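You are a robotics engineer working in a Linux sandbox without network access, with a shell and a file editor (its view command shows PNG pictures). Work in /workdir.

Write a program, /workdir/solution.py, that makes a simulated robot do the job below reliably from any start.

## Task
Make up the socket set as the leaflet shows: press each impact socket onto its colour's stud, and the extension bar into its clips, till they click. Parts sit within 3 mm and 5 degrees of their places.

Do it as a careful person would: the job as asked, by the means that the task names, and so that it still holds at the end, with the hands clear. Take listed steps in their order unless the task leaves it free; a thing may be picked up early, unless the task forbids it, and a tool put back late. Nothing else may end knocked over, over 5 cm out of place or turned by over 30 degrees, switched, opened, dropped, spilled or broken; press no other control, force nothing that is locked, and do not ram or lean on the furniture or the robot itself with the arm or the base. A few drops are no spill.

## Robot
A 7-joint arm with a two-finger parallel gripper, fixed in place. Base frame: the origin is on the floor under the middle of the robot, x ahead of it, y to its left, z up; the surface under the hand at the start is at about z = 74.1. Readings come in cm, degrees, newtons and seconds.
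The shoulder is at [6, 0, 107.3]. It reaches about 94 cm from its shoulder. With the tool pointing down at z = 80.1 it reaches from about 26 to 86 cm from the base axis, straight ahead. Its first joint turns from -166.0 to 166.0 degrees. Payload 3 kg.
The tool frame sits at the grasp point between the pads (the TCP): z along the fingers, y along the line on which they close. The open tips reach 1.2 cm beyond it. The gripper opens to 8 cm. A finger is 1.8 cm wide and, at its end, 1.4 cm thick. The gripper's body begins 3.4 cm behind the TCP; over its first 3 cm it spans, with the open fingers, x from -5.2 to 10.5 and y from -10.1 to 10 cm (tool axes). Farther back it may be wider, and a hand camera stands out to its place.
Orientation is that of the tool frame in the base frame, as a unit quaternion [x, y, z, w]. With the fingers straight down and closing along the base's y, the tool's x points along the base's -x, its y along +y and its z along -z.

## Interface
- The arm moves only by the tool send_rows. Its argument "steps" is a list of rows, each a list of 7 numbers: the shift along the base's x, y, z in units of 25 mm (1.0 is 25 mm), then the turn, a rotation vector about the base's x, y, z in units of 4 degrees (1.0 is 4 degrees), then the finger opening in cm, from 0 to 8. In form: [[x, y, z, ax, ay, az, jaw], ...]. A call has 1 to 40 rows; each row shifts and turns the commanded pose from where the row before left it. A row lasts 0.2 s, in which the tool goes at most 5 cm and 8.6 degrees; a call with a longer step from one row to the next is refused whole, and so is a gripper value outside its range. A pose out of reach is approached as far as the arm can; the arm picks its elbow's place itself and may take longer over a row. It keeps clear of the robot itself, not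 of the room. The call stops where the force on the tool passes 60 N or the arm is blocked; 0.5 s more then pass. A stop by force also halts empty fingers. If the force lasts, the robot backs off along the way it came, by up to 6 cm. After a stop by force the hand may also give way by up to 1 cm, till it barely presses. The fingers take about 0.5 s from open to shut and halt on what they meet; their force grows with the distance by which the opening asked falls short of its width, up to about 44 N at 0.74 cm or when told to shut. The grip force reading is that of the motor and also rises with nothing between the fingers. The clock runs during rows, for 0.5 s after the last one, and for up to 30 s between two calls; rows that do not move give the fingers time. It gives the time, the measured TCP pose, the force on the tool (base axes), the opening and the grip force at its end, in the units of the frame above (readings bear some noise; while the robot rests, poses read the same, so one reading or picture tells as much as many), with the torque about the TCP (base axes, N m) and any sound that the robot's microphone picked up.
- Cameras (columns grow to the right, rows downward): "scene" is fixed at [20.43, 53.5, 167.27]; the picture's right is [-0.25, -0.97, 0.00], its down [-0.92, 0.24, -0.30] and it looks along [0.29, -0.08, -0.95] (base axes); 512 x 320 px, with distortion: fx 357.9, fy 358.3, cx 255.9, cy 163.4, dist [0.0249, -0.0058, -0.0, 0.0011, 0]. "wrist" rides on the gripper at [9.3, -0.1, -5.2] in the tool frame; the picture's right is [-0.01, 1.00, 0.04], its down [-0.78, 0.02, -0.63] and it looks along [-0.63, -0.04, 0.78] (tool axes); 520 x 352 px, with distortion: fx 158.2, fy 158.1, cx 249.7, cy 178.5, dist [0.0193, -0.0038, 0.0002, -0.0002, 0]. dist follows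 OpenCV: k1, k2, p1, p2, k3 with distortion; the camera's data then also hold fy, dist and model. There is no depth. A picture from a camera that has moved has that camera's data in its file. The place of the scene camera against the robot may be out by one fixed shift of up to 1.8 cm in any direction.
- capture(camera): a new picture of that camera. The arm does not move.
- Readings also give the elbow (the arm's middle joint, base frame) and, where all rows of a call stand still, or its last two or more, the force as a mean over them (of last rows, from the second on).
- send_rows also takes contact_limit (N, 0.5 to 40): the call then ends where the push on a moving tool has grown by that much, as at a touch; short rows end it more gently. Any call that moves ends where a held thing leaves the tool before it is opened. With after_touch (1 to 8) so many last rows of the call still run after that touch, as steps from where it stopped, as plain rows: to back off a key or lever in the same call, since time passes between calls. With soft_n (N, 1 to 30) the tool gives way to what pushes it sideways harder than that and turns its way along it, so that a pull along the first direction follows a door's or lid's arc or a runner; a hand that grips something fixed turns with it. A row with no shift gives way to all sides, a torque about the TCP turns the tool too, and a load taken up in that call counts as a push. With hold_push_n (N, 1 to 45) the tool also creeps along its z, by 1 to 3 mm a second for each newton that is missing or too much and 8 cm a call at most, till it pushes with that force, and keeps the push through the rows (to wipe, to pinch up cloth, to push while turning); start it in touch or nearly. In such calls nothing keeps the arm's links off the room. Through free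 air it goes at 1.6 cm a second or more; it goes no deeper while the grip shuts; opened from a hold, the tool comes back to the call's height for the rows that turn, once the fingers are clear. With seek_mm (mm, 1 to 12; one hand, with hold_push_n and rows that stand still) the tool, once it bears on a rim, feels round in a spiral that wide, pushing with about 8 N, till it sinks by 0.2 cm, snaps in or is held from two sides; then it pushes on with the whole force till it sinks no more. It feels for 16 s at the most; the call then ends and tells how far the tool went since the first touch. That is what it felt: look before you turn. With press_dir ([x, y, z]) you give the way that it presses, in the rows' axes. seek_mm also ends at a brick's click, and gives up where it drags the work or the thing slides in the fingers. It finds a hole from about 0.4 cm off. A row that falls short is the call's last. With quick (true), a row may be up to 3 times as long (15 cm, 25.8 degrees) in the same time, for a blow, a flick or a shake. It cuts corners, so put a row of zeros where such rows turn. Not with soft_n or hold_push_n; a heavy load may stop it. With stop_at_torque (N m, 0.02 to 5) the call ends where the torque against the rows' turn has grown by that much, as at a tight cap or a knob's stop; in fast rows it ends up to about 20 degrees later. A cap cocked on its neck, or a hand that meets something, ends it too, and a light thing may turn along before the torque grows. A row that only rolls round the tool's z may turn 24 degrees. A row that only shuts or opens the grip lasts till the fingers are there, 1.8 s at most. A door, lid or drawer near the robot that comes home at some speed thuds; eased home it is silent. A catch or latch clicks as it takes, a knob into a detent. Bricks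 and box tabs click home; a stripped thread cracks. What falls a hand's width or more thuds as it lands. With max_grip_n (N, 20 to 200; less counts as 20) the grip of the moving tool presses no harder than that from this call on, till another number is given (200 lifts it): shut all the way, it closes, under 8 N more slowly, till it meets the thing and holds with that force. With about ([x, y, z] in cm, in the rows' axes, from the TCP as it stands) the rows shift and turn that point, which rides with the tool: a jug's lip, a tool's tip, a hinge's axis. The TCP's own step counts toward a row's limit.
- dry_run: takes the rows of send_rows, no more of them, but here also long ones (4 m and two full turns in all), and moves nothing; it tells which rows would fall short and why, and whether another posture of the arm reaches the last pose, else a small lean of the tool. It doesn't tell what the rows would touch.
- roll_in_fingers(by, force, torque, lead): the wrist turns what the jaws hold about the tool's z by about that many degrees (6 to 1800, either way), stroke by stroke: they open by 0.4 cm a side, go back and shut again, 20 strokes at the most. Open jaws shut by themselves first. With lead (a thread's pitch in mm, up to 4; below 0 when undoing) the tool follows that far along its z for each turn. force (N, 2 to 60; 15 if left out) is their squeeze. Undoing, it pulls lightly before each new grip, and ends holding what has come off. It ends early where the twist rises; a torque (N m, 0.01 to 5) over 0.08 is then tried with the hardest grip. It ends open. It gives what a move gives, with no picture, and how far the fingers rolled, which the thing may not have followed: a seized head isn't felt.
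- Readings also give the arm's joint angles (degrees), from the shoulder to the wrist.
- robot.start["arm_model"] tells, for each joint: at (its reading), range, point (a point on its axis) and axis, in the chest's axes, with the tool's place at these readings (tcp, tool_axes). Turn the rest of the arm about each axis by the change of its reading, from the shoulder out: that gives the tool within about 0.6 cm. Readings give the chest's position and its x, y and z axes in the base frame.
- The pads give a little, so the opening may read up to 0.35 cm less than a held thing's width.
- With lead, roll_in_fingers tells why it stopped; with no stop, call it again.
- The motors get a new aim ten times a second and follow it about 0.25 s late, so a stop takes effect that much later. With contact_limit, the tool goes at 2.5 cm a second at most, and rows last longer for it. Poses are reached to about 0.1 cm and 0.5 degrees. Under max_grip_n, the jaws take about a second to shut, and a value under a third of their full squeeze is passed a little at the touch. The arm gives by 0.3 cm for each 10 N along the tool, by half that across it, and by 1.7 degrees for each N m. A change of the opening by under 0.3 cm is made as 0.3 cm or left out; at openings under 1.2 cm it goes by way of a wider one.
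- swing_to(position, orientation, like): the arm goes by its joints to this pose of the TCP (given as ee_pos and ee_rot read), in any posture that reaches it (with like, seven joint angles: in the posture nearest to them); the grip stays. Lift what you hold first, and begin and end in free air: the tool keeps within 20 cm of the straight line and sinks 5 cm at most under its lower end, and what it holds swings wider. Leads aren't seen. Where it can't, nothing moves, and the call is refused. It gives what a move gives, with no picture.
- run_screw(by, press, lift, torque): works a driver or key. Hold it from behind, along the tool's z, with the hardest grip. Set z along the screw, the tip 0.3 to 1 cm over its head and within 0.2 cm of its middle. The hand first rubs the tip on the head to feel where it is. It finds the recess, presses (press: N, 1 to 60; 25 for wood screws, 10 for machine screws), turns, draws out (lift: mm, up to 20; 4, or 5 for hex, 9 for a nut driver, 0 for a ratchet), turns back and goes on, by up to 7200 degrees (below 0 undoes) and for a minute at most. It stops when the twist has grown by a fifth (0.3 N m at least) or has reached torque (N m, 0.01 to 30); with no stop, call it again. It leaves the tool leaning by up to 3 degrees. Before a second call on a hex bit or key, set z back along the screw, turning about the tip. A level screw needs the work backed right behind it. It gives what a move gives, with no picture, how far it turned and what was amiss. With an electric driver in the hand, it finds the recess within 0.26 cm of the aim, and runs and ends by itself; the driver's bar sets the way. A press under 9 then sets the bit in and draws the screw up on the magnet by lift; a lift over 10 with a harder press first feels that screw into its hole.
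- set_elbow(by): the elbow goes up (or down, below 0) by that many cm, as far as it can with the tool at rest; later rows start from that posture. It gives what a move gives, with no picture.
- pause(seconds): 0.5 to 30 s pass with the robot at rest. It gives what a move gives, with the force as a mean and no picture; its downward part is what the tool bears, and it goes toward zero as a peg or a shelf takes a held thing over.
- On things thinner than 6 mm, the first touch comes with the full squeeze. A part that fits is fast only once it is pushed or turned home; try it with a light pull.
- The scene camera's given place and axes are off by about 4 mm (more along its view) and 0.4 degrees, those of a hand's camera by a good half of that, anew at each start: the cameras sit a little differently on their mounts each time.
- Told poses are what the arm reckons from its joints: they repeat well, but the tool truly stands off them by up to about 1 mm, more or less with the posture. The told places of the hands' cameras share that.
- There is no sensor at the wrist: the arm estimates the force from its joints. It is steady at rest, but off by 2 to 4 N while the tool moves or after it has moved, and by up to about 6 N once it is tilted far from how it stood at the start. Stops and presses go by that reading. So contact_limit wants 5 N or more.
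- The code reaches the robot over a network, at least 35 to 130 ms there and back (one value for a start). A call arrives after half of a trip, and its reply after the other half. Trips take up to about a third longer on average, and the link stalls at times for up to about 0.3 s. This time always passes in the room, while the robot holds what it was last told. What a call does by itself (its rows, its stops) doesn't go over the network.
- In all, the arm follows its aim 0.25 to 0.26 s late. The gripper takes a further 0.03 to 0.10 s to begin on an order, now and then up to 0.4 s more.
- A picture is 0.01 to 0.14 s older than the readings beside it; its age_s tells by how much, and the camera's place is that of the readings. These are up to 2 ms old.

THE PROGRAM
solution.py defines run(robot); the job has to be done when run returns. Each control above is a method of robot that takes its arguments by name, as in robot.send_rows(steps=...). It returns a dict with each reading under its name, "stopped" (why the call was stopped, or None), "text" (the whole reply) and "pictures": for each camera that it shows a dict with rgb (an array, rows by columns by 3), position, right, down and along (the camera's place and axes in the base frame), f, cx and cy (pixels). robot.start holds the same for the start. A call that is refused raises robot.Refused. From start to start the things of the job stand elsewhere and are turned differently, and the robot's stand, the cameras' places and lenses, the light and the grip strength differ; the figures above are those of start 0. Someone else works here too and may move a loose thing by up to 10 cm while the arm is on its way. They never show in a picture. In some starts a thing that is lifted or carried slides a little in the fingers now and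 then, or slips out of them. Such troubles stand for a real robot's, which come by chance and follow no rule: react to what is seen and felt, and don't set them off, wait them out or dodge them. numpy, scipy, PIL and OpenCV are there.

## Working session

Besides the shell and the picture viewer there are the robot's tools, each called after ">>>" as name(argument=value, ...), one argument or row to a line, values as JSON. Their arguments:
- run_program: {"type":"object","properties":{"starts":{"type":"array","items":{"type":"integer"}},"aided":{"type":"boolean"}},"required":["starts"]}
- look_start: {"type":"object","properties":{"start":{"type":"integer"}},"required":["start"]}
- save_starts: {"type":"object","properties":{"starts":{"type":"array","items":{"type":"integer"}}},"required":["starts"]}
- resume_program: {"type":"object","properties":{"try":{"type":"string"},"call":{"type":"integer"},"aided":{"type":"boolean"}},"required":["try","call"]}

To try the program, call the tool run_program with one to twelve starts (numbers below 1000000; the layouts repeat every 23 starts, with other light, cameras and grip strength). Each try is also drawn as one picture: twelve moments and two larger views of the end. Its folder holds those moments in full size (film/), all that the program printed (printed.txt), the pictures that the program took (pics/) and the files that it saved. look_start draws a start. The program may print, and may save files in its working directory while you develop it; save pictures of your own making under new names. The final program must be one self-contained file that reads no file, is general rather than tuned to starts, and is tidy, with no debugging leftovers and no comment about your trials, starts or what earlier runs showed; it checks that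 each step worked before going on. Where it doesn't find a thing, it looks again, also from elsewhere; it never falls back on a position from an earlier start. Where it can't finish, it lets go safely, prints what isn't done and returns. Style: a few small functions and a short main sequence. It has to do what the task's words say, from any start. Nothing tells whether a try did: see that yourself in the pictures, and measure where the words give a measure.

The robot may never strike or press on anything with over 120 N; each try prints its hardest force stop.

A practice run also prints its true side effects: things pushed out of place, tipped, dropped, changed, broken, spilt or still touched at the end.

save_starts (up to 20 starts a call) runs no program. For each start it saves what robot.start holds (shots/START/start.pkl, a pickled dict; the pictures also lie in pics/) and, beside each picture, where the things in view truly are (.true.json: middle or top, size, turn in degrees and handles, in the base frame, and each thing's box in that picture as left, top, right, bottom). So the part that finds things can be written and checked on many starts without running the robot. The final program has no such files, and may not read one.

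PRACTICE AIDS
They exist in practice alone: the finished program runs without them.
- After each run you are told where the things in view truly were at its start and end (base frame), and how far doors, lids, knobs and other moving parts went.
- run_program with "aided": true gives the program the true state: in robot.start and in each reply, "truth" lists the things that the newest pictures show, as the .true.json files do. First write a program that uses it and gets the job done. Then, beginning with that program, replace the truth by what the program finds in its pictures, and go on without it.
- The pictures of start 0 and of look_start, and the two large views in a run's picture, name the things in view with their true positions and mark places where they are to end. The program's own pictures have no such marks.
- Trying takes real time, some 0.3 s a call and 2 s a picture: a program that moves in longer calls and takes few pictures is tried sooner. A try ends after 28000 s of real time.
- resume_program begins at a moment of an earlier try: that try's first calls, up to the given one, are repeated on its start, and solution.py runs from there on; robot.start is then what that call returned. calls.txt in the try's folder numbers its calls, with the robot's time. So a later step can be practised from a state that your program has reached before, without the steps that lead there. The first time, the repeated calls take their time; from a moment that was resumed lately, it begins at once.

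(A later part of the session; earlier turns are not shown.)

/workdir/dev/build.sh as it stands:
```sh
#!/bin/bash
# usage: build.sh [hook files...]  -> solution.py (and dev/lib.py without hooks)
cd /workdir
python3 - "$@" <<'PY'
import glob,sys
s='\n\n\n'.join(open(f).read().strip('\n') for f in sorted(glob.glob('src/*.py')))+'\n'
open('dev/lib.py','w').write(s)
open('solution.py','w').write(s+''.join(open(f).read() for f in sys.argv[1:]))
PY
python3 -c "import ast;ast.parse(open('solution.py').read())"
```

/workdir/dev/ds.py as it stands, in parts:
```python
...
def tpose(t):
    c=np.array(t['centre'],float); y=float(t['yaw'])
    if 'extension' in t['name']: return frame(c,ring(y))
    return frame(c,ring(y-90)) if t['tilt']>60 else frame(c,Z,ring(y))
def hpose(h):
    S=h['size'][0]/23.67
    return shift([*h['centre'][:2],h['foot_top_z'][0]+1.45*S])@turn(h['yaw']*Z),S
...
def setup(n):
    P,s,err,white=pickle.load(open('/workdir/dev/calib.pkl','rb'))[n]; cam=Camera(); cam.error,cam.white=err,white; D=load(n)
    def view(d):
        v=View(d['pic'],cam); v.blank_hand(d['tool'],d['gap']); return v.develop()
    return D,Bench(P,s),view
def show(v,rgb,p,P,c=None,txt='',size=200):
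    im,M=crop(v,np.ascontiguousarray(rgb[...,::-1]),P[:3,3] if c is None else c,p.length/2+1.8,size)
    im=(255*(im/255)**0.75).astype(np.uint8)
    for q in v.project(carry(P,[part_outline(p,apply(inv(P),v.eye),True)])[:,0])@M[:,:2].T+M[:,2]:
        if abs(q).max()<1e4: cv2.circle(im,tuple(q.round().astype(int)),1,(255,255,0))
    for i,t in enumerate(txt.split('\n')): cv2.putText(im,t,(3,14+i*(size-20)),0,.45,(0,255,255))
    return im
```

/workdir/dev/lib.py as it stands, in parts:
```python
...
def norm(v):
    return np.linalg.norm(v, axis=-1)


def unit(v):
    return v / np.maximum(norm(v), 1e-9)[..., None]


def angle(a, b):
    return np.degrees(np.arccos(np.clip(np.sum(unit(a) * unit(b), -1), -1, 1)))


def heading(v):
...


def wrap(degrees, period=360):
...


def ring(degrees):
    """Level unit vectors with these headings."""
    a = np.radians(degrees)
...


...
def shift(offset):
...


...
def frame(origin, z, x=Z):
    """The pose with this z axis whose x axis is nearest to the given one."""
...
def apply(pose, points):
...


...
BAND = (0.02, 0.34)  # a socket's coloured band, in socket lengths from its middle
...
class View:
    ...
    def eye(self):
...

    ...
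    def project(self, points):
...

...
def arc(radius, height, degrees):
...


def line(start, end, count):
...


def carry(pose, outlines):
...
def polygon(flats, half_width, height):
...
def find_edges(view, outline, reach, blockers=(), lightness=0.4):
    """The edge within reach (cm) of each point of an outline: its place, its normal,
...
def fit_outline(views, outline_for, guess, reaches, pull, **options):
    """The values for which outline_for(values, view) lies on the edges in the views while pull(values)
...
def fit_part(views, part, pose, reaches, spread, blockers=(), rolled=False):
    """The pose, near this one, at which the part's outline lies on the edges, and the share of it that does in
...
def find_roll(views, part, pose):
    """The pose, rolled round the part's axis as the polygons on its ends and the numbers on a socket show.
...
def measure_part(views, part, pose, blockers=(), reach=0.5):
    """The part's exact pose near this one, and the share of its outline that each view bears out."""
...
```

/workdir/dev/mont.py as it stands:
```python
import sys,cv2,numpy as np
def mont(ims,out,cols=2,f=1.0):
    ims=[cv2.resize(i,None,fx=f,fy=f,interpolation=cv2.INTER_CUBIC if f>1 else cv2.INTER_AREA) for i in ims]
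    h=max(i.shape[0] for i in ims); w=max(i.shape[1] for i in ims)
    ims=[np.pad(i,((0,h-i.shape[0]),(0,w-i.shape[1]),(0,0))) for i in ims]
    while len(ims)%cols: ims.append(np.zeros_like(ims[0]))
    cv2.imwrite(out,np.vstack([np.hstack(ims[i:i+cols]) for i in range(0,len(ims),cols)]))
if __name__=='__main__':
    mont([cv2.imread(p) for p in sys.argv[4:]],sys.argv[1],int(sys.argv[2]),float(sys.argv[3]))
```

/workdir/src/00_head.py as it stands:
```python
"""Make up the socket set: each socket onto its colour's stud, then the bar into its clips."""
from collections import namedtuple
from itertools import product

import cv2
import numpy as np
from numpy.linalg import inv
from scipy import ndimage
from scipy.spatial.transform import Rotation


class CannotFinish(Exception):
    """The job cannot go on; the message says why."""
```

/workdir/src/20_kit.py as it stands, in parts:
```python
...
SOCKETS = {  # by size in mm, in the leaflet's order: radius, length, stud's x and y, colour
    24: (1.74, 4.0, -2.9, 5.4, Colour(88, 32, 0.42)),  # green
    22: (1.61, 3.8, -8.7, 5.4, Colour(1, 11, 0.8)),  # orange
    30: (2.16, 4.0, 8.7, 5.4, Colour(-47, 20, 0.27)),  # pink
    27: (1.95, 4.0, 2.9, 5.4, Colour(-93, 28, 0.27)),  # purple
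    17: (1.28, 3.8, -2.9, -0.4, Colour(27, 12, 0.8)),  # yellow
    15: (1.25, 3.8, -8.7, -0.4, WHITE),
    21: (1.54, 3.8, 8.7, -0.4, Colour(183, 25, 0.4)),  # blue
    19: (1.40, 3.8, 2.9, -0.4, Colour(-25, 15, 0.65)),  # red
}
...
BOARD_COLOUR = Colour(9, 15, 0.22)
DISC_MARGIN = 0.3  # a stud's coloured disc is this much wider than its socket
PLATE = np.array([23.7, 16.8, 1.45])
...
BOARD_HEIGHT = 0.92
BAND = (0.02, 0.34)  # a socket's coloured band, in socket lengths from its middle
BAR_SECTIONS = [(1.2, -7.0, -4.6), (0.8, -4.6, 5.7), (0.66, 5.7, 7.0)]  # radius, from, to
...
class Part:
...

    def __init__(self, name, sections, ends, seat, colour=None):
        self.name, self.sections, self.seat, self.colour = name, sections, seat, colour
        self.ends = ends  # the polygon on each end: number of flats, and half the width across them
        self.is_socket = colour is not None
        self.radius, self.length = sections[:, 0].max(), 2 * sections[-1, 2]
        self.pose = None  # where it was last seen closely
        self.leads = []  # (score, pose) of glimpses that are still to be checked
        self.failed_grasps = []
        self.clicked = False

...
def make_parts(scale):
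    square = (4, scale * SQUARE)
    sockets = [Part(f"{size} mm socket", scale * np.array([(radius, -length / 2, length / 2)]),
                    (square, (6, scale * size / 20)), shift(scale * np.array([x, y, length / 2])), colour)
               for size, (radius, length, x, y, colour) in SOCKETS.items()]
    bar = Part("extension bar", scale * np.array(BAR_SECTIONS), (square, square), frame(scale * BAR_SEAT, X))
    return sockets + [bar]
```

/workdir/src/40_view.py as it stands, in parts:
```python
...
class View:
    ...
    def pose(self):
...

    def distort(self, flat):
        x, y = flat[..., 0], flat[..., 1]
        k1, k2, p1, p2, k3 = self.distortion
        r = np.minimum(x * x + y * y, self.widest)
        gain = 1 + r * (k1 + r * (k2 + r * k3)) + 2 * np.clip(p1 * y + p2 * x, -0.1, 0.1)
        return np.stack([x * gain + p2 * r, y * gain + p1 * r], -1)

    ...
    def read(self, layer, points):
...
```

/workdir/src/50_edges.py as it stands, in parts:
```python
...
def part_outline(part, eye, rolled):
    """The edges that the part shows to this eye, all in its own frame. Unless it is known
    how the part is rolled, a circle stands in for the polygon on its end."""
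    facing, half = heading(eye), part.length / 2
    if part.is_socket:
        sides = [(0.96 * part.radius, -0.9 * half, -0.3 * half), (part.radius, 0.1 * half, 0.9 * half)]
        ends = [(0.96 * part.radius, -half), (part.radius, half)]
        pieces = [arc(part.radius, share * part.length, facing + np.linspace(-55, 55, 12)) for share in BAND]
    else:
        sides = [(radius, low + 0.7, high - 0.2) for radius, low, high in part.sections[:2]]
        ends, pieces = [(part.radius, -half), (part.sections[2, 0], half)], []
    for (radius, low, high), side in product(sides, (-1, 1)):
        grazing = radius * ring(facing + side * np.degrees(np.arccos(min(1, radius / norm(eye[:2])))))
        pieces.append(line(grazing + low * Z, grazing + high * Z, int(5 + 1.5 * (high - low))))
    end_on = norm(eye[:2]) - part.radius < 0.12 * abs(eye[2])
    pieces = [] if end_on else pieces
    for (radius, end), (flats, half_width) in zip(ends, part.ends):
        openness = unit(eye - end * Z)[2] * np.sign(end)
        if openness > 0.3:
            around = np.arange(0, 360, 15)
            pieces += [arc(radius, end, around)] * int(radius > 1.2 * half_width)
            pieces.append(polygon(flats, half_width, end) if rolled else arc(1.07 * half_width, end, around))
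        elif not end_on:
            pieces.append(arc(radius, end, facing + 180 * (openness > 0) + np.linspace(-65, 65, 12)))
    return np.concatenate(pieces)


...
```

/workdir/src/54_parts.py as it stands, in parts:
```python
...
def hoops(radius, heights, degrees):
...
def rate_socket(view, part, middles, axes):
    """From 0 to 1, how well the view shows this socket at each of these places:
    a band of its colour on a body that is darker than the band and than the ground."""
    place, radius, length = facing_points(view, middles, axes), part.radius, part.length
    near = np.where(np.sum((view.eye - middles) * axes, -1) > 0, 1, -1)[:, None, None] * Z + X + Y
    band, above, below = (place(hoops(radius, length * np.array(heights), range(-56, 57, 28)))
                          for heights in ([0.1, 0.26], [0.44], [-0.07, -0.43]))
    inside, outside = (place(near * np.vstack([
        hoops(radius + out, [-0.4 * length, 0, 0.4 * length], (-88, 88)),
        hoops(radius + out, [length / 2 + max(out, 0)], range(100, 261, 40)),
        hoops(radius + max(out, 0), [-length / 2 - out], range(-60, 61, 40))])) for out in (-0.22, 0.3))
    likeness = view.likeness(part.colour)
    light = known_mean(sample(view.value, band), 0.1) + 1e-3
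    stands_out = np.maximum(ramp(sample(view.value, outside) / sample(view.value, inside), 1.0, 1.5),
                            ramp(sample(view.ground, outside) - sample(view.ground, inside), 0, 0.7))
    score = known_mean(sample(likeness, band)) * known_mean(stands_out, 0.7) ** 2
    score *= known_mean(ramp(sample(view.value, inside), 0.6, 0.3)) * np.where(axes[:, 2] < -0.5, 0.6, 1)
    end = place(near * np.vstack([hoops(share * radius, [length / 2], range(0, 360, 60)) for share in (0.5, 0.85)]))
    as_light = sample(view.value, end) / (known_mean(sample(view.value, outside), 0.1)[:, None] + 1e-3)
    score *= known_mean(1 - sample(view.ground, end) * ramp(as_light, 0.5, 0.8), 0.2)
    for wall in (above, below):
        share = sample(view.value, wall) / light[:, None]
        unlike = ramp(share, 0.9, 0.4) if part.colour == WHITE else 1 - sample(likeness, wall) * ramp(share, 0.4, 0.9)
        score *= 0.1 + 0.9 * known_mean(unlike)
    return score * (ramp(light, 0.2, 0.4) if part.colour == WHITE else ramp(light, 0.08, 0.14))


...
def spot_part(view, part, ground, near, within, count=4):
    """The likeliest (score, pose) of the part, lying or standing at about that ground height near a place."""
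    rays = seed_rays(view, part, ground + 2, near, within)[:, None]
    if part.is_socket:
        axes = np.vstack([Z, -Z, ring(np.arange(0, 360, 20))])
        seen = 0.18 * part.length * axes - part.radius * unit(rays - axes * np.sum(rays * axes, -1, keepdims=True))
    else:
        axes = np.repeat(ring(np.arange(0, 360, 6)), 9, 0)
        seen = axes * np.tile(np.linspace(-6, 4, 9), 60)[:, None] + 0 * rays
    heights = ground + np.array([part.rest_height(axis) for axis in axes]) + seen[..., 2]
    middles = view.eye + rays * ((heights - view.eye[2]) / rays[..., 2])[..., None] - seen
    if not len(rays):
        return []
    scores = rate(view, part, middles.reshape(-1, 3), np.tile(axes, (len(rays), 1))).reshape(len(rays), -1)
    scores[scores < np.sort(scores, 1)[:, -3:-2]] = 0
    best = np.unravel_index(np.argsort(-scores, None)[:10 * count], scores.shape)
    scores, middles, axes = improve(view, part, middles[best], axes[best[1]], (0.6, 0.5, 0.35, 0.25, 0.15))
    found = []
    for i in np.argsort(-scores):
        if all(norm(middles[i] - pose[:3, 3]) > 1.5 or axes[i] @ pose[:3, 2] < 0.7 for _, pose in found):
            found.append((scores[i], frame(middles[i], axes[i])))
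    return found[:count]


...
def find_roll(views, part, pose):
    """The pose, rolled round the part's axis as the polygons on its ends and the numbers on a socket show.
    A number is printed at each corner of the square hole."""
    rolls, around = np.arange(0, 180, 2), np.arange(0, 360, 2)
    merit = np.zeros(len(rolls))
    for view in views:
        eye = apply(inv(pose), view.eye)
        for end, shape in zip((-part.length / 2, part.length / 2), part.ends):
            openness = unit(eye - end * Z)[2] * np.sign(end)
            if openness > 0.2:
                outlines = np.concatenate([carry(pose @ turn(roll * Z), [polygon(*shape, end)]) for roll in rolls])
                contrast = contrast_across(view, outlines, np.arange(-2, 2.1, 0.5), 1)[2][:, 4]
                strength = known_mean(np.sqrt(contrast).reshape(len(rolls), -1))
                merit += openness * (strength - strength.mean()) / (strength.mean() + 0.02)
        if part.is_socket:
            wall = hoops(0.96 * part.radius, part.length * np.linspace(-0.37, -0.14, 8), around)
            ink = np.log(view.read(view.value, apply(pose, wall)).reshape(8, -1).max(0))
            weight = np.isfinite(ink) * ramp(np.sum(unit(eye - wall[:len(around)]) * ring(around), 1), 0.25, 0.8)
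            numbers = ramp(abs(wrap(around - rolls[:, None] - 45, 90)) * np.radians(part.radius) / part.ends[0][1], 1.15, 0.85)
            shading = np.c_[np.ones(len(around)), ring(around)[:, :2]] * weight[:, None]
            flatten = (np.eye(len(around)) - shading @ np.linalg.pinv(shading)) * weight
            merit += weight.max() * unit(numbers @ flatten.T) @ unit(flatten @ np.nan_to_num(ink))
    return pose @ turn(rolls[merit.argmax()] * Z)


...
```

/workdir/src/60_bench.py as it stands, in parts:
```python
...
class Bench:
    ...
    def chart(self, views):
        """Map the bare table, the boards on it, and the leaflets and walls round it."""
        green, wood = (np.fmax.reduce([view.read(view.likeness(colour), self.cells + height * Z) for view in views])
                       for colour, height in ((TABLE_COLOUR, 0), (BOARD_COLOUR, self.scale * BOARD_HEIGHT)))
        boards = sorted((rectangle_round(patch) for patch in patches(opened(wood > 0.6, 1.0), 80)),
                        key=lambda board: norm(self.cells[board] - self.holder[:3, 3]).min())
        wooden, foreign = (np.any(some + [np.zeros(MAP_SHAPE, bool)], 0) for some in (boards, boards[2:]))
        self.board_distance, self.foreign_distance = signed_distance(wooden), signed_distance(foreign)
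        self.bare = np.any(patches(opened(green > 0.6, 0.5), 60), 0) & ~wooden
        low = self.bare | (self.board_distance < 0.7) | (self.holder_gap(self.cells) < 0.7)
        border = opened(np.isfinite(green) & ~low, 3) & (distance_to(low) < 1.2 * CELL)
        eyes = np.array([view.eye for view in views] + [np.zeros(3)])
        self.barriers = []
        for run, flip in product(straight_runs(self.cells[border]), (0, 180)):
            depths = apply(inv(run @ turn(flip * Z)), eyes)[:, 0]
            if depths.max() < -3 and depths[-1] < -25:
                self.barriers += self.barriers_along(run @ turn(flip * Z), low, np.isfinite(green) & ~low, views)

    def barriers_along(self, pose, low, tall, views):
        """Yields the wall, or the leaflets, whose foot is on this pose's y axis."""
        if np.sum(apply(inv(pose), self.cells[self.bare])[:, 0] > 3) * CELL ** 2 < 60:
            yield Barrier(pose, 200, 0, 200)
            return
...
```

View /workdir/v/a.png

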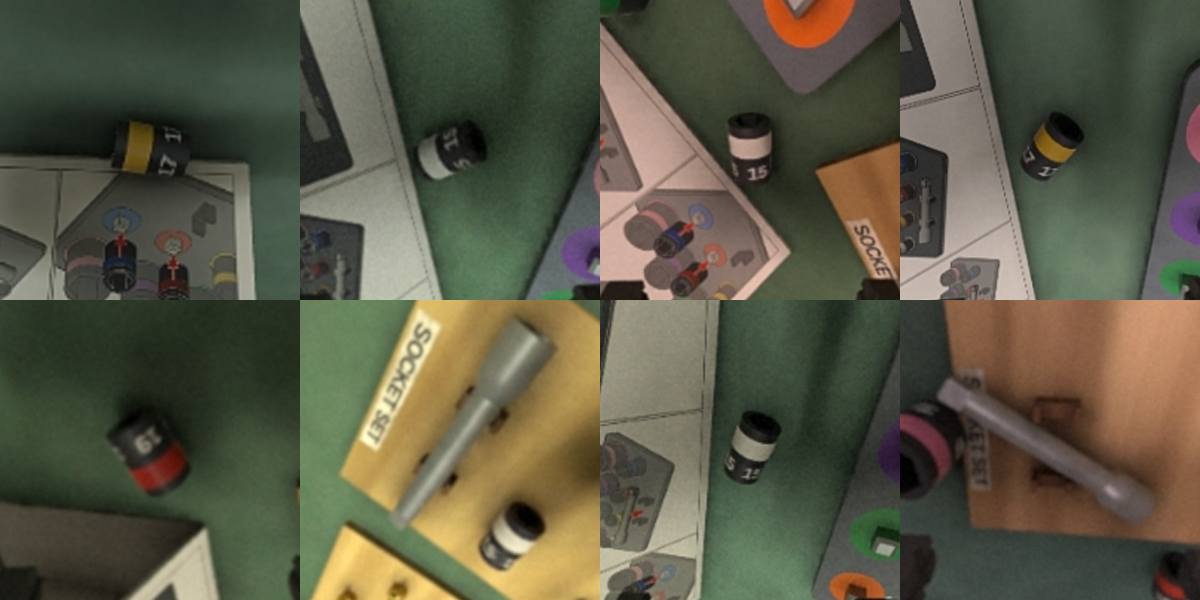

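```bash
cd /workdir && python3 - <<'E'
s=open('src/60_bench.py').read()
s=s.replace('''np.isfinite(green) & ~low, views)

    def barriers_along''','''np.isfinite(green) & ~low, views)
        widest = max(self.barriers, key=lambda barrier: barrier.half_width * barrier.lean, default=None)
        self.barriers = [barrier for barrier in self.barriers  # a leaflet's open side is no barrier
                         if not barrier.lean or angle(barrier.pose[:3, 0], widest.pose[:3, 0]) < 45]

    def barriers_along''')
open('src/60_bench.py','w').write(s)
s=open('src/40_view.py').read()
s=s.replace('''    def distort(self, flat):''','''    def relative_to(self, pose):
        """The same picture, with this pose in the place of the base frame."""
        view = copy(self)
        view.told = inv(pose) @ self.told
        return view

    def distort(self, flat):''')
open('src/40_view.py','w').write(s)
s=open('src/00_head.py').read()
s=s.replace("from itertools","from copy import copy\nfrom itertools")
open('src/00_head.py','w').write(s)
E
dev/build.sh; cd dev; cat > t7.py <<'E'
from ds import *
from multiprocessing import Pool
def one(n):
    D,b,view=setup(n); R=[]; rng=np.random.default_rng(n)
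    for p in b.parts:
        for d in D:
            if d['tag']=='hand '+p.name and d['gap']>1:
                v=view(d).relative_to(d['tool']); t=d['all'][p.name]; T=inv(d['tool'])@tpose(t)
                G=shift(rng.normal(0,.15,3)*[1,0,1])@T; 
                sp=[.3,.1,.3,3,3,10]
                P,_=fit_part([v],p,G,(0.5,.35,.25),sp); P,e=fit_part([v],p,find_roll([v],p,P),(.25,.15),sp,rolled=True); e=e[0]
                a=angle(P[:3,2],T[:3,2]); roll=wrap(heading((inv(T)@P)[:3,0]),90); tl=t['tilt']
                kind='bar' if not p.is_socket else 'top' if T[2,2]<-.97 else 'end' if abs(T[1,2])>.7 else 'slant'
                R.append((n,kind,e,(P-T)[:3,3],a,roll,d['gap']-2*p.radius,show(v,d['pic']['rgb'],p,P,T[:3,3],'%d %s e%.2f\n%s a%.0f r%.0f'%(n,d['tag'][5:7],e,(P-T)[:3,3].round(1),a,roll)),P[1,3],P[:3,2]))
    return R
if __name__=='__main__':
    R=sum(Pool(2).map(one,range(23)),[]); ims=[]
    for k in ('top','slant','end','bar'):
        r=[x for x in R if x[1]==k]
        if not r: continue
        print(k,len(r),'edge',np.percentile([x[2] for x in r],(0,10,50)),'d',np.percentile([x[3] for x in r],(0,10,50,90,100),0).T,'a',np.percentile([x[4] for x in r],(50,90,100)),'roll',np.percentile([x[5] for x in r],(0,10,50,90,100)).round(),'gap',np.percentile([x[6] for x in r],(0,10,50,90,100)),'y',np.percentile([x[8] for x in r],(10,50,90)), 'axis',np.percentile([x[9] for x in r],(10,50,90),0).T)
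        ims+=[x[7] for x in sorted(r,key=lambda x:-norm(x[3])-x[4]/20)[:8]]
    mont(ims,'/workdir/v/a.png',8)
E
rm -f ../v/a.png; python3 t7.py
```

```text
top 71 edge [0.67 0.77 0.84] d [[-0.1  -0.    0.13  0.4   0.44]
 [-0.13 -0.03  0.01  0.09  0.12]
 [-0.42 -0.34 -0.04  0.06  0.14]] a [0.76 3.73 5.03] roll [-7. -1. -0.  3. 14.] gap [-0.97 -0.06 -0.01  0.02  0.03] y [-0.02  0.    0.04] axis [[-0.01 -0.    0.07]
 [-0.01  0.    0.01]
 [-1.   -1.   -1.  ]]
slant 83 edge [0.41 0.78 0.91] d [[-1.13 -0.13 -0.02  0.13  0.64]
 [-0.11 -0.06 -0.    0.06  0.13]
 [-0.82 -0.06  0.03  0.18  0.99]] a [ 1.    3.74 11.4 ] roll [-42.  -4.  -0.   4.  30.] gap [-0.12 -0.11 -0.07 -0.03  0.  ] y [-0.04 -0.01  0.05] axis [[-1.   -0.67  1.  ]
 [-0.02  0.    0.02]
 [-0.75 -0.61  0.02]]
end 13 edge [0.83 0.85 0.96] d [[-0.12 -0.08  0.07  0.14  0.16]
 [-0.11 -0.06  0.02  0.06  0.19]
 [-0.14 -0.09 -0.01  0.1   0.15]] a [1.42 2.3  2.44] roll [-34.  -9.  -1.  25.  32.] gap [0.67 0.69 1.22 1.34 1.49] y [-0.04  0.02  0.07] axis [[-0.02 -0.    0.03]
 [-1.    1.    1.  ]
 [-0.02  0.    0.02]]
bar 15 edge [0.37 0.77 0.88] d [[-0.13 -0.08 -0.05  0.06  0.61]
 [-0.08 -0.06 -0.01  0.06  0.13]
 [-0.72 -0.11 -0.03  0.07  0.13]] a [0.63 1.12 2.29] roll [-10.  -1.  10.  11.  26.] gap [-0.96 -0.91 -0.86 -0.22  0.2 ] y [-0.06 -0.02  0.03] axis [[-1.   -1.    0.22]
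 [-0.01 -0.    0.01]
 [-0.01 -0.    0.03]]
```

View /workdir/v/a.png

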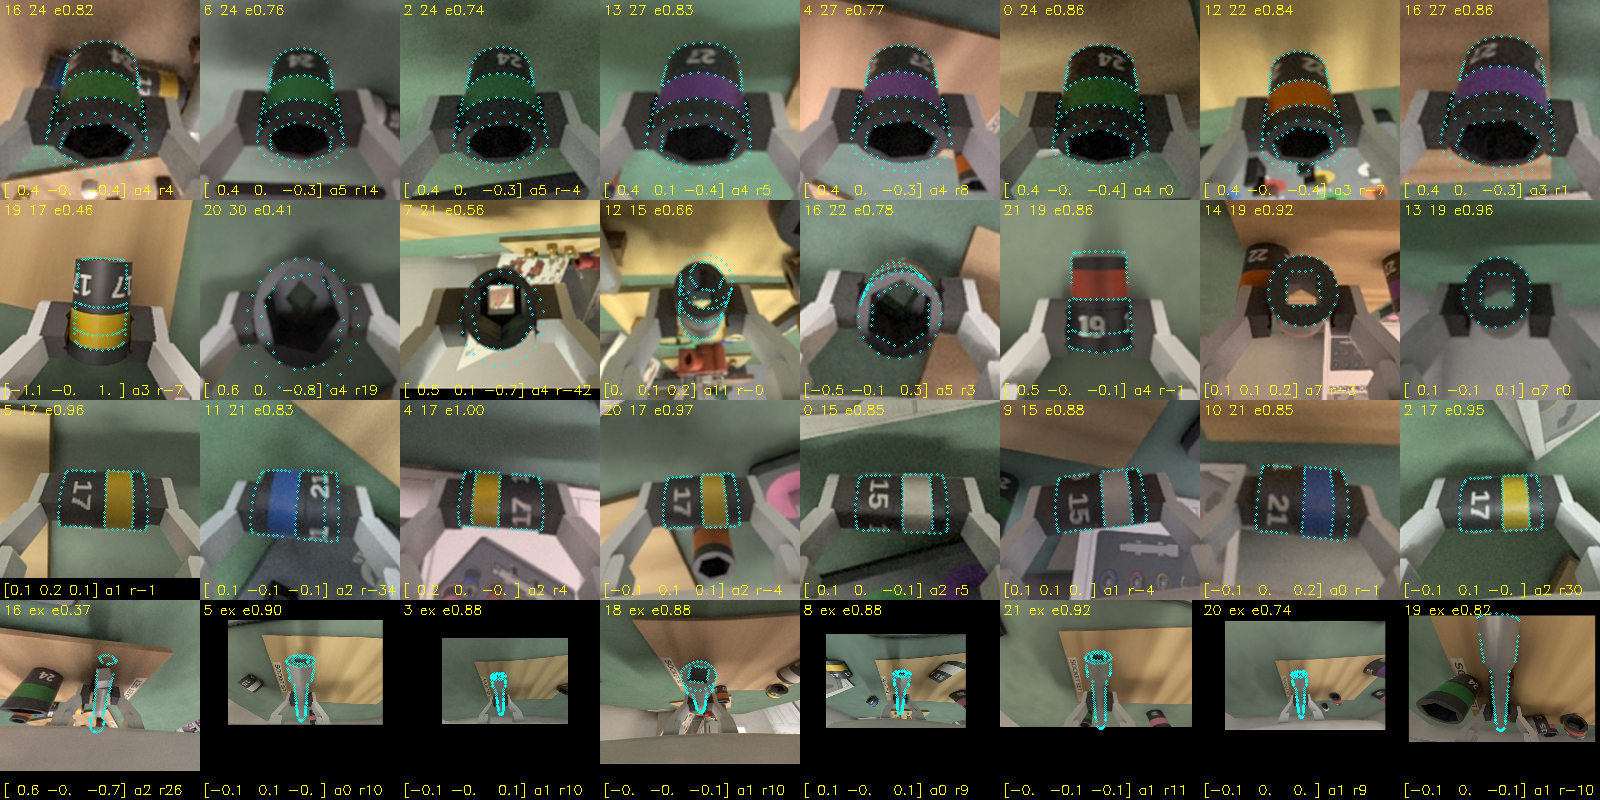

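```bash
cd /workdir/dev; cat > t8.py <<'E'
from ds import *
R={}; ims=[]
for n in range(23):
    D,b,view=setup(n)
    for p in b.parts[:8]:
        for d in D:
            if d['tag']=='hand '+p.name and d['gap']>1:
                v=view(d).relative_to(d['tool']); t=d['all'][p.name]; T=inv(d['tool'])@tpose(t)
                if T[2,2]>-.97 or t['tilt']>0: continue
                T[1,3]=0; eye=apply(inv(T),v.eye); f=heading(eye); r=p.radius; h=p.length/2
                def side(rad,a,b_,s): 
                    g=rad*ring(f+s*np.degrees(np.arccos(rad/norm(eye[:2])))); return line(g+a*Z,g+b_*Z,8) if s>0 else line(g+b_*Z,g+a*Z,8)
                pcs=dict(band0=arc(r,BAND[0]*2*h,f+np.linspace(-40,40,12)),band1=arc(r,BAND[1]*2*h,f+np.linspace(-40,40,12)),
                    low=np.r_[side(.96*r,-.9*h,-.3*h,1),side(.96*r,-.9*h,-.3*h,-1)],bot=arc(.96*r,-h,f+np.linspace(-40,40,12)),
                    near=arc(r,h,f+np.linspace(-40,40,12)),far=arc(r,h,f+180+np.linspace(-30,30,12)),hex=polygon(6,p.ends[1][1],h))
                for k,o in pcs.items():
                    o=carry(T,[o]); pl,nr,fo=find_edges(v,o,0.3); e=np.sum((pl-v.project(o[:,0]))*nr,1)[fo==1]
                    if len(e): R.setdefault((p.name[:2],k),[]).append(np.median(e) if k not in('low','hex') else e.mean())
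                if len(ims)<8 and n in(2,16,4): ims.append(show(v,d['pic']['rgb'],p,T,None,'',400))
for nm in ('22','24','27','30'): print(nm,' '.join('%s %.2f±%.2f'%(k[1],np.median(x),np.std(x)) for k,x in R.items() if k[0]==nm))
mont(ims,'/workdir/v/a.png',4)
E
rm -f ../v/a.png; python3 t8.py
```

```text
22 band0 -0.44±0.83 band1 -0.06±1.07 low 0.12±0.73 bot -0.26±0.90 near 4.52±1.94 far 0.96±1.08 hex -1.61±0.59
24 band0 -1.82±0.95 band1 -3.09±1.24 low -0.12±0.58 bot -0.51±0.62 near 3.60±2.06 far 0.84±1.25 hex -0.85±0.75
27 band0 -1.76±1.01 band1 -2.81±1.21 low -0.57±0.44 bot -0.93±0.76 near 3.42±2.34 far 1.43±1.29 hex -0.94±0.86
30 band0 -1.94±0.76 band1 -3.17±1.01 low 0.24±0.69 bot -0.64±0.72 near 0.38±2.32 far 1.16±1.05 hex -0.96±0.71
```

View /workdir/v/a.png

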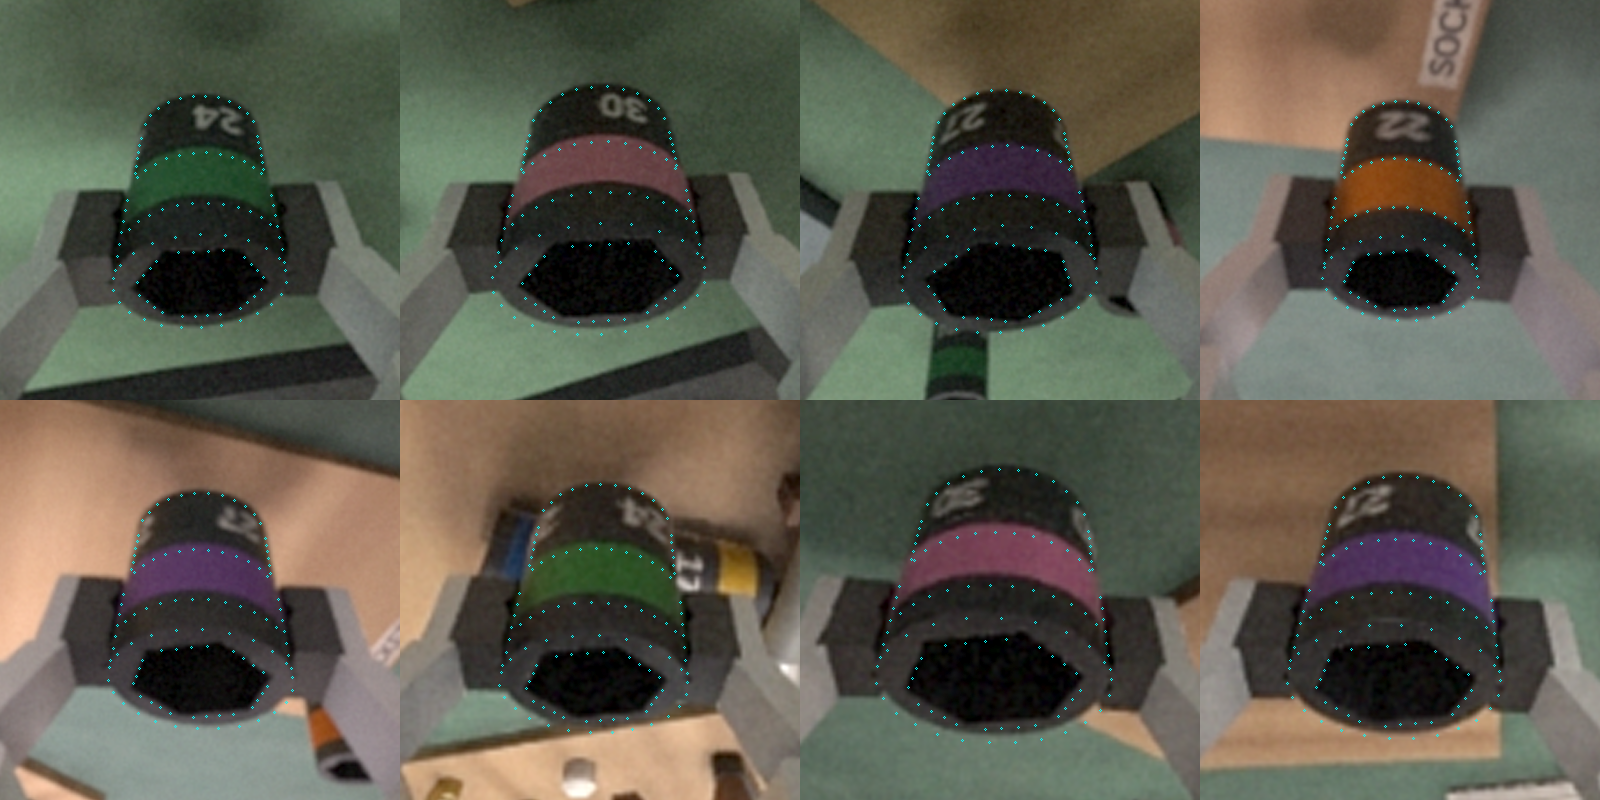

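```bash
cd /workdir && python3 - <<'E'
s=open('src/20_kit.py').read()
s=s.replace("BAND = (0.02, 0.34)  # a socket's coloured band, in socket lengths from its middle","BAND = np.array([1.96, 3.18])  # the edges of a socket's coloured band, from the end with the square hole")
s=s.replace('''    def __init__(self, name, sections, ends, seat, colour=None):
        self.name, self.sections, self.seat, self.colour = name, sections, seat, colour''','''    def __init__(self, name, sections, ends, seat, colour=None, band=None):
        self.name, self.sections, self.seat, self.colour, self.band = name, sections, seat, colour, band''')
s=s.replace('''(square, (6, scale * size / 20)), shift(scale * np.array([x, y, length / 2])), colour)''','''(square, (6, scale * (size / 20 + 0.06))), shift(scale * np.array([x, y, length / 2])),
                    colour, scale * (BAND - length / 2))''')
open('src/20_kit.py','w').write(s)
s=open('src/50_edges.py').read()
s=s.replace("ends = [(0.96 * part.radius, -half), (part.radius, half)]","ends = [(0.96 * part.radius, -half), (0.97 * part.radius, half)]")
s=s.replace("arc(part.radius, share * part.length, facing + np.linspace(-55, 55, 12)) for share in BAND","arc(part.radius, height, facing + np.linspace(-55, 55, 12)) for height in part.band")
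s=s.replace('''            around = np.arange(0, 360, 15)
            pieces += [arc(radius, end, around)] * int(radius > 1.2 * half_width)
''','''            around = facing + np.arange(0, 360, 15)
            pieces += [arc(radius, end, around if end_on else around[5:-4])] * int(radius > 1.15 * half_width)
''')
open('src/50_edges.py','w').write(s)
s=open('src/54_parts.py').read()
s=s.replace('''    band, above, below = (place(hoops(radius, length * np.array(heights), range(-56, 57, 28)))
                          for heights in ([0.1, 0.26], [0.44], [-0.07, -0.43]))''','''    low, high = part.band
    band, above, below = (place(hoops(radius, heights, range(-56, 57, 28)))
                          for heights in ([low + 0.3, high - 0.3], [high + 0.38], [low - 0.35, -0.43 * length]))''')
s=s.replace("seen = 0.18 * part.length * axes","seen = part.band.mean() * axes")
open('src/54_parts.py','w').write(s)
E
dev/build.sh; cd dev; sed -i 's/BAND\[0\]\*2\*h/p.band[0]/; s/BAND\[1\]\*2\*h/p.band[1]/' t8.py; python3 t8.py;  python3 t7.py | head -6; python3 - <<'E'
from ds import *
G={}
for n in range(23):
    D,b,view=setup(n); S=hpose(D[0]['all']['socket holder'])[1]
    for p in b.parts:
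        for d in D:
            if d['tag']=='hand '+p.name and d['gap']>1:
                T=inv(d['tool'])@tpose(d['all'][p.name])
                if abs(T[1,2])<.5: G.setdefault((p.name[:2],T[2,2]<-.97),[]).append((d['gap']/S/2,d['all'][p.name]['size'][0]/S/2,d['all'][p.name]['size'][1]/S/2,b.scale/S))
for k,g in sorted(G.items()): print(k,len(g),np.median(g,0).round(3).tolist(),np.std(np.array(g)[:,3]).round(4))
E
```

```text
22 band0 -0.24±0.83 band1 0.11±1.07 low 0.12±0.73 bot -0.26±0.90 near 4.52±1.94 far 0.96±1.08 hex -1.11±0.58
24 band0 -0.32±0.87 band1 -0.22±1.10 low -0.12±0.58 bot -0.51±0.62 near 3.60±2.06 far 0.84±1.25 hex -0.53±0.77
27 band0 -0.66±1.03 band1 -0.51±1.22 low -0.57±0.44 bot -0.93±0.76 near 3.42±2.34 far 1.43±1.29 hex -0.75±0.97
30 band0 -0.34±0.87 band1 -0.18±1.06 low 0.24±0.69 bot -0.64±0.72 near 0.38±2.32 far 1.16±1.05 hex -0.80±0.89
top 71 edge [0.73 0.8  0.91] d [[-0.07 -0.01  0.05  0.3   0.33]
 [-0.13 -0.04  0.01  0.09  0.14]
 [-0.33 -0.26 -0.02  0.07  0.14]] a [1.17 1.61 2.12] roll [-7. -2. -0.  2.  5.] gap [-0.97 -0.06 -0.01  0.02  0.03] y [-0.02  0.    0.04] axis [[-0.02 -0.02  0.02]
 [-0.01 -0.    0.01]
 [-1.   -1.   -1.  ]]
slant 83 edge [0.43 0.72 0.9 ] d [[-0.91 -0.11  0.01  0.15  0.71]
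('15', np.False_) 16 [1.204, 1.246, 1.242, 1.002] 0.0019
('17', np.False_) 17 [1.232, 1.292, 1.249, 1.003] 0.002
('19', np.False_) 21 [1.376, 1.41, 1.402, 1.003] 0.002
('21', np.False_) 16 [1.511, 1.559, 1.519, 1.002] 0.0017
('22', np.False_) 2 [1.612, 1.628, 1.576, 1.003] 0.0019
('22', np.True_) 19 [1.61, 1.621, 1.609, 1.002] 0.0019
('24', np.False_) 5 [1.731, 1.761, 1.724, 1.0] 0.0023
('24', np.True_) 17 [1.748, 1.77, 1.729, 1.004] 0.0017
('27', np.True_) 21 [1.936, 1.956, 1.939, 1.003] 0.002
('30', np.False_) 6 [2.139, 2.163, 2.128, 1.003] 0.0016
('30', np.True_) 14 [2.151, 2.168, 2.136, 1.002] 0.0021
('ex', np.False_) 15 [0.758, 7.025, 1.203, 1.003] 0.0021
```

```bash
cd /workdir/dev; cat > t9.py <<'E'
# joint fit of pose + shape over look+pre views (same pose) and hand view (pose tied through the tool)
from ds import *
from multiprocessing import Pool
def outl(p,eye,s):
    f,h,r=heading(eye),p.length/2,p.radius; rl,rt,hx,b0,b1,ru,sq=0.96*r+s[0],0.97*r+s[1],p.ends[1][1]+s[2],p.band[0]+s[3],p.band[1]+s[4],r+s[5],p.ends[0][1]+s[6]
    P=[arc(ru,z,f+np.linspace(-55,55,12)) for z in (b0,b1)]
    for (rad,a,b),sd in product([(rl,-.9*h,-.3*h),(ru,.1*h,.6*h)],(-1,1)):
        g=rad*ring(f+sd*np.degrees(np.arccos(min(1,r/norm(eye[:2]))))); P.append(line(g+a*Z,g+b*Z,7))
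    eo=norm(eye[:2])-r<.12*abs(eye[2]); P=[] if eo else P
    for rad,e,fl,w in((rl,-h,4,sq),(rt,h+s[7],6,hx)):
        o=unit(eye-np.sign(e)*h*Z)[2]*np.sign(e)
        if o>.3: P+=[arc(rad,e,f+np.arange(0,360,15)[5:-4]),polygon(fl,w,e)]
        elif not eo: P.append(arc(rad,e,f+180*(o>0)+np.linspace(-65,65,12)))
    return np.concatenate(P)
def one(n):
    D,b,view=setup(n); R=[]
    for p in b.parts[:8]:
        ds=[d for d in D if d['tag'].endswith(p.name)]; T=tpose(ds[-1]['all'][p.name])
        if len(ds)<3 or ds[0]['all'][p.name]['tilt'] not in (0,90): continue
        vs=[]
        for d in ds:
            v=view(d); T=tpose(d['all'][p.name]); P,e=measure_part([v],p,T,reach=.3)
            if e[0]>.7 and angle(P[:3,2],T[:3,2])<5: vs.append(v.relative_to(frame(T[:3,3],T[:3,2],P[:3,0])))
        if not vs: continue
        k={v:i for i,v in enumerate(vs)}; F={v:frame(np.zeros(3),v.eye)[:3,:2] for v in vs}
        val,e=fit_outline(vs,lambda x,v:carry(shift(F[v]@x[8+2*k[v]:10+2*k[v]]),[outl(p,v.eye,x)]),np.zeros(8+2*len(vs)),(.3,.25,.2,.15),lambda x:x/np.r_[[.3]*8,[.03]*(len(x)-8)])
        R.append((p.name[:2],val[:8]/b.scale))
    return R
if __name__=='__main__':
    R=sum(Pool(2).map(one,range(23)),[]); print('    low top hex b0 b1 up sq len')
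    for k in sorted({x[0] for x in R}):
        a=np.array([x[1] for x in R if x[0]==k]); print(k,len(a),np.median(a,0),np.std(a,0))
E
python3 t9.py
```

```text
    low top hex b0 b1 up sq len
15 20 [ 0.    0.01 -0.    0.01  0.03  0.02 -0.   -0.03] [0.03 0.06 0.08 0.05 0.04 0.02 0.01 0.04]
17 21 [ 0.    0.    0.    0.02  0.03 -0.01  0.   -0.01] [0.05 0.02 0.14 0.04 0.03 0.02 0.01 0.04]
19 22 [ 0.03  0.01  0.    0.01  0.03  0.02 -0.   -0.02] [0.03 0.03 0.15 0.04 0.03 0.03 0.01 0.1 ]
21 23 [ 0.02  0.   -0.    0.01  0.03  0.01 -0.   -0.04] [0.04 0.04 0.06 0.05 0.09 0.03 0.01 0.04]
22 22 [ 0.03  0.02 -0.06 -0.05 -0.02 -0.05  0.   -0.02] [0.04 0.01 0.01 0.06 0.05 0.02 0.   0.05]
24 22 [ 0.04  0.04 -0.06 -0.05 -0.02 -0.03  0.   -0.01] [0.03 0.04 0.03 0.05 0.04 0.02 0.   0.06]
27 21 [ 0.04  0.03 -0.06 -0.03 -0.01 -0.03  0.   -0.01] [0.01 0.05 0.04 0.06 0.05 0.01 0.   0.05]
30 21 [ 0.04  0.04 -0.06 -0.05 -0.02 -0.04  0.   -0.03] [0.03 0.01 0.01 0.07 0.07 0.04 0.   0.05]
```

```bash
cd /workdir && python3 - <<'E'
s=open('src/20_kit.py').read()
s=s.replace("scale * (size / 20 + 0.06)","scale * size / 20")
for a,b in (("24: (1.74","24: (1.72"),("22: (1.61","22: (1.58"),("30: (2.16","30: (2.12"),("27: (1.95","27: (1.92"),("17: (1.28","17: (1.25"),("15: (1.25","15: (1.22"),("21: (1.54","21: (1.51"),("19: (1.40","19: (1.38")): s=s.replace(a,b)
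s=s.replace("DISC_MARGIN = 0.3 ","DISC_MARGIN = 0.33 ").replace("[1.96, 3.18]","[1.94, 3.18]")
open('src/20_kit.py','w').write(s)
s=open('src/50_edges.py').read()
s=s.replace('''        sides = [(0.96 * part.radius, -0.9 * half, -0.3 * half), (part.radius, 0.1 * half, 0.9 * half)]
        ends = [(0.96 * part.radius, -half), (0.97 * part.radius, half)]
''','''        sides, ends = [(part.radius, -0.9 * half, 0.9 * half)], [(part.radius, -half), (part.radius, half)]
''').replace("int(5 + 1.5 * (high - low))","int(6 + 1.8 * (high - low))").replace("1.15 * half_width","1.2 * half_width")
open('src/50_edges.py','w').write(s)
s=open('src/54_parts.py').read()
s=s.replace("hoops(0.96 * part.radius,","hoops(part.radius,")
open('src/54_parts.py','w').write(s)
E
dev/build.sh; cd dev; python3 t7.py | head -3;  python3 t5.py
```

```text
top 71 edge [0.78 0.87 0.97] d [[-0.14 -0.06 -0.01  0.05  0.29]
 [-0.11 -0.03  0.01  0.09  0.13]
 [-0.3  -0.07  0.02  0.13  0.18]] a [0.26 0.74 3.61] roll [-3. -1. -0.  1.  6.] gap [-0.93  0.01  0.05  0.07  0.1 ] y [-0.02  0.    0.03] axis [[-0.   -0.    0.01]
24 q [0.08 0.3  0.51] edge [0.62 0.84 0.92] dz [-0.19 -0.03  0.07] dxy [0.09 0.17] roll [-1. -0.  1.] false 0.02
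22 q [0.18 0.25 0.5 ] edge [0.85 0.87 0.92] dz [-0.13 -0.02  0.07] dxy [0.07 0.14] roll [-1.  0.  1.] false 0.09
30 q [0.21 0.44 0.57] edge [0.84 0.87 0.91] dz [-0.09 -0.    0.08] dxy [0.08 0.15] roll [-0.  0.  1.] false 0.01
27 q [0.02 0.41 0.55] edge [0.53 0.91 0.94] dz [-0.15 -0.02  0.05] dxy [0.06 0.13] roll [-1. -0.  0.] false 0.00
17 q [0.15 0.25 0.37] edge [0.71 0.79 0.93] dz [-0.15 -0.07  0.04] dxy [0.08 0.16] roll [-3.  1.  4.] false 0.02
15 q [0.03 0.18 0.49] edge [0.57 0.76 0.89] dz [-0.23 -0.03  0.11] dxy [0.08 0.18] roll [-2.  1.  5.] false 0.05
21 q [0.11 0.32 0.52] edge [0.74 0.82 0.9 ] dz [-0.28 -0.03  0.09] dxy [0.08 0.21] roll [-5. -0.  2.] false 0.02
19 q [0.08 0.3  0.55] edge [0.58 0.77 0.91] dz [-0.19 -0.04  0.09] dxy [0.08 0.19] roll [-3.  0.  3.] false 0.01
ex q [0.01 0.19 0.32] edge [0.54 0.78 0.92] dz [-0.29 -0.12  0.  ] dxy [0.11 0.51] roll [-6. -0.  8.] false 0.06
35 385
```

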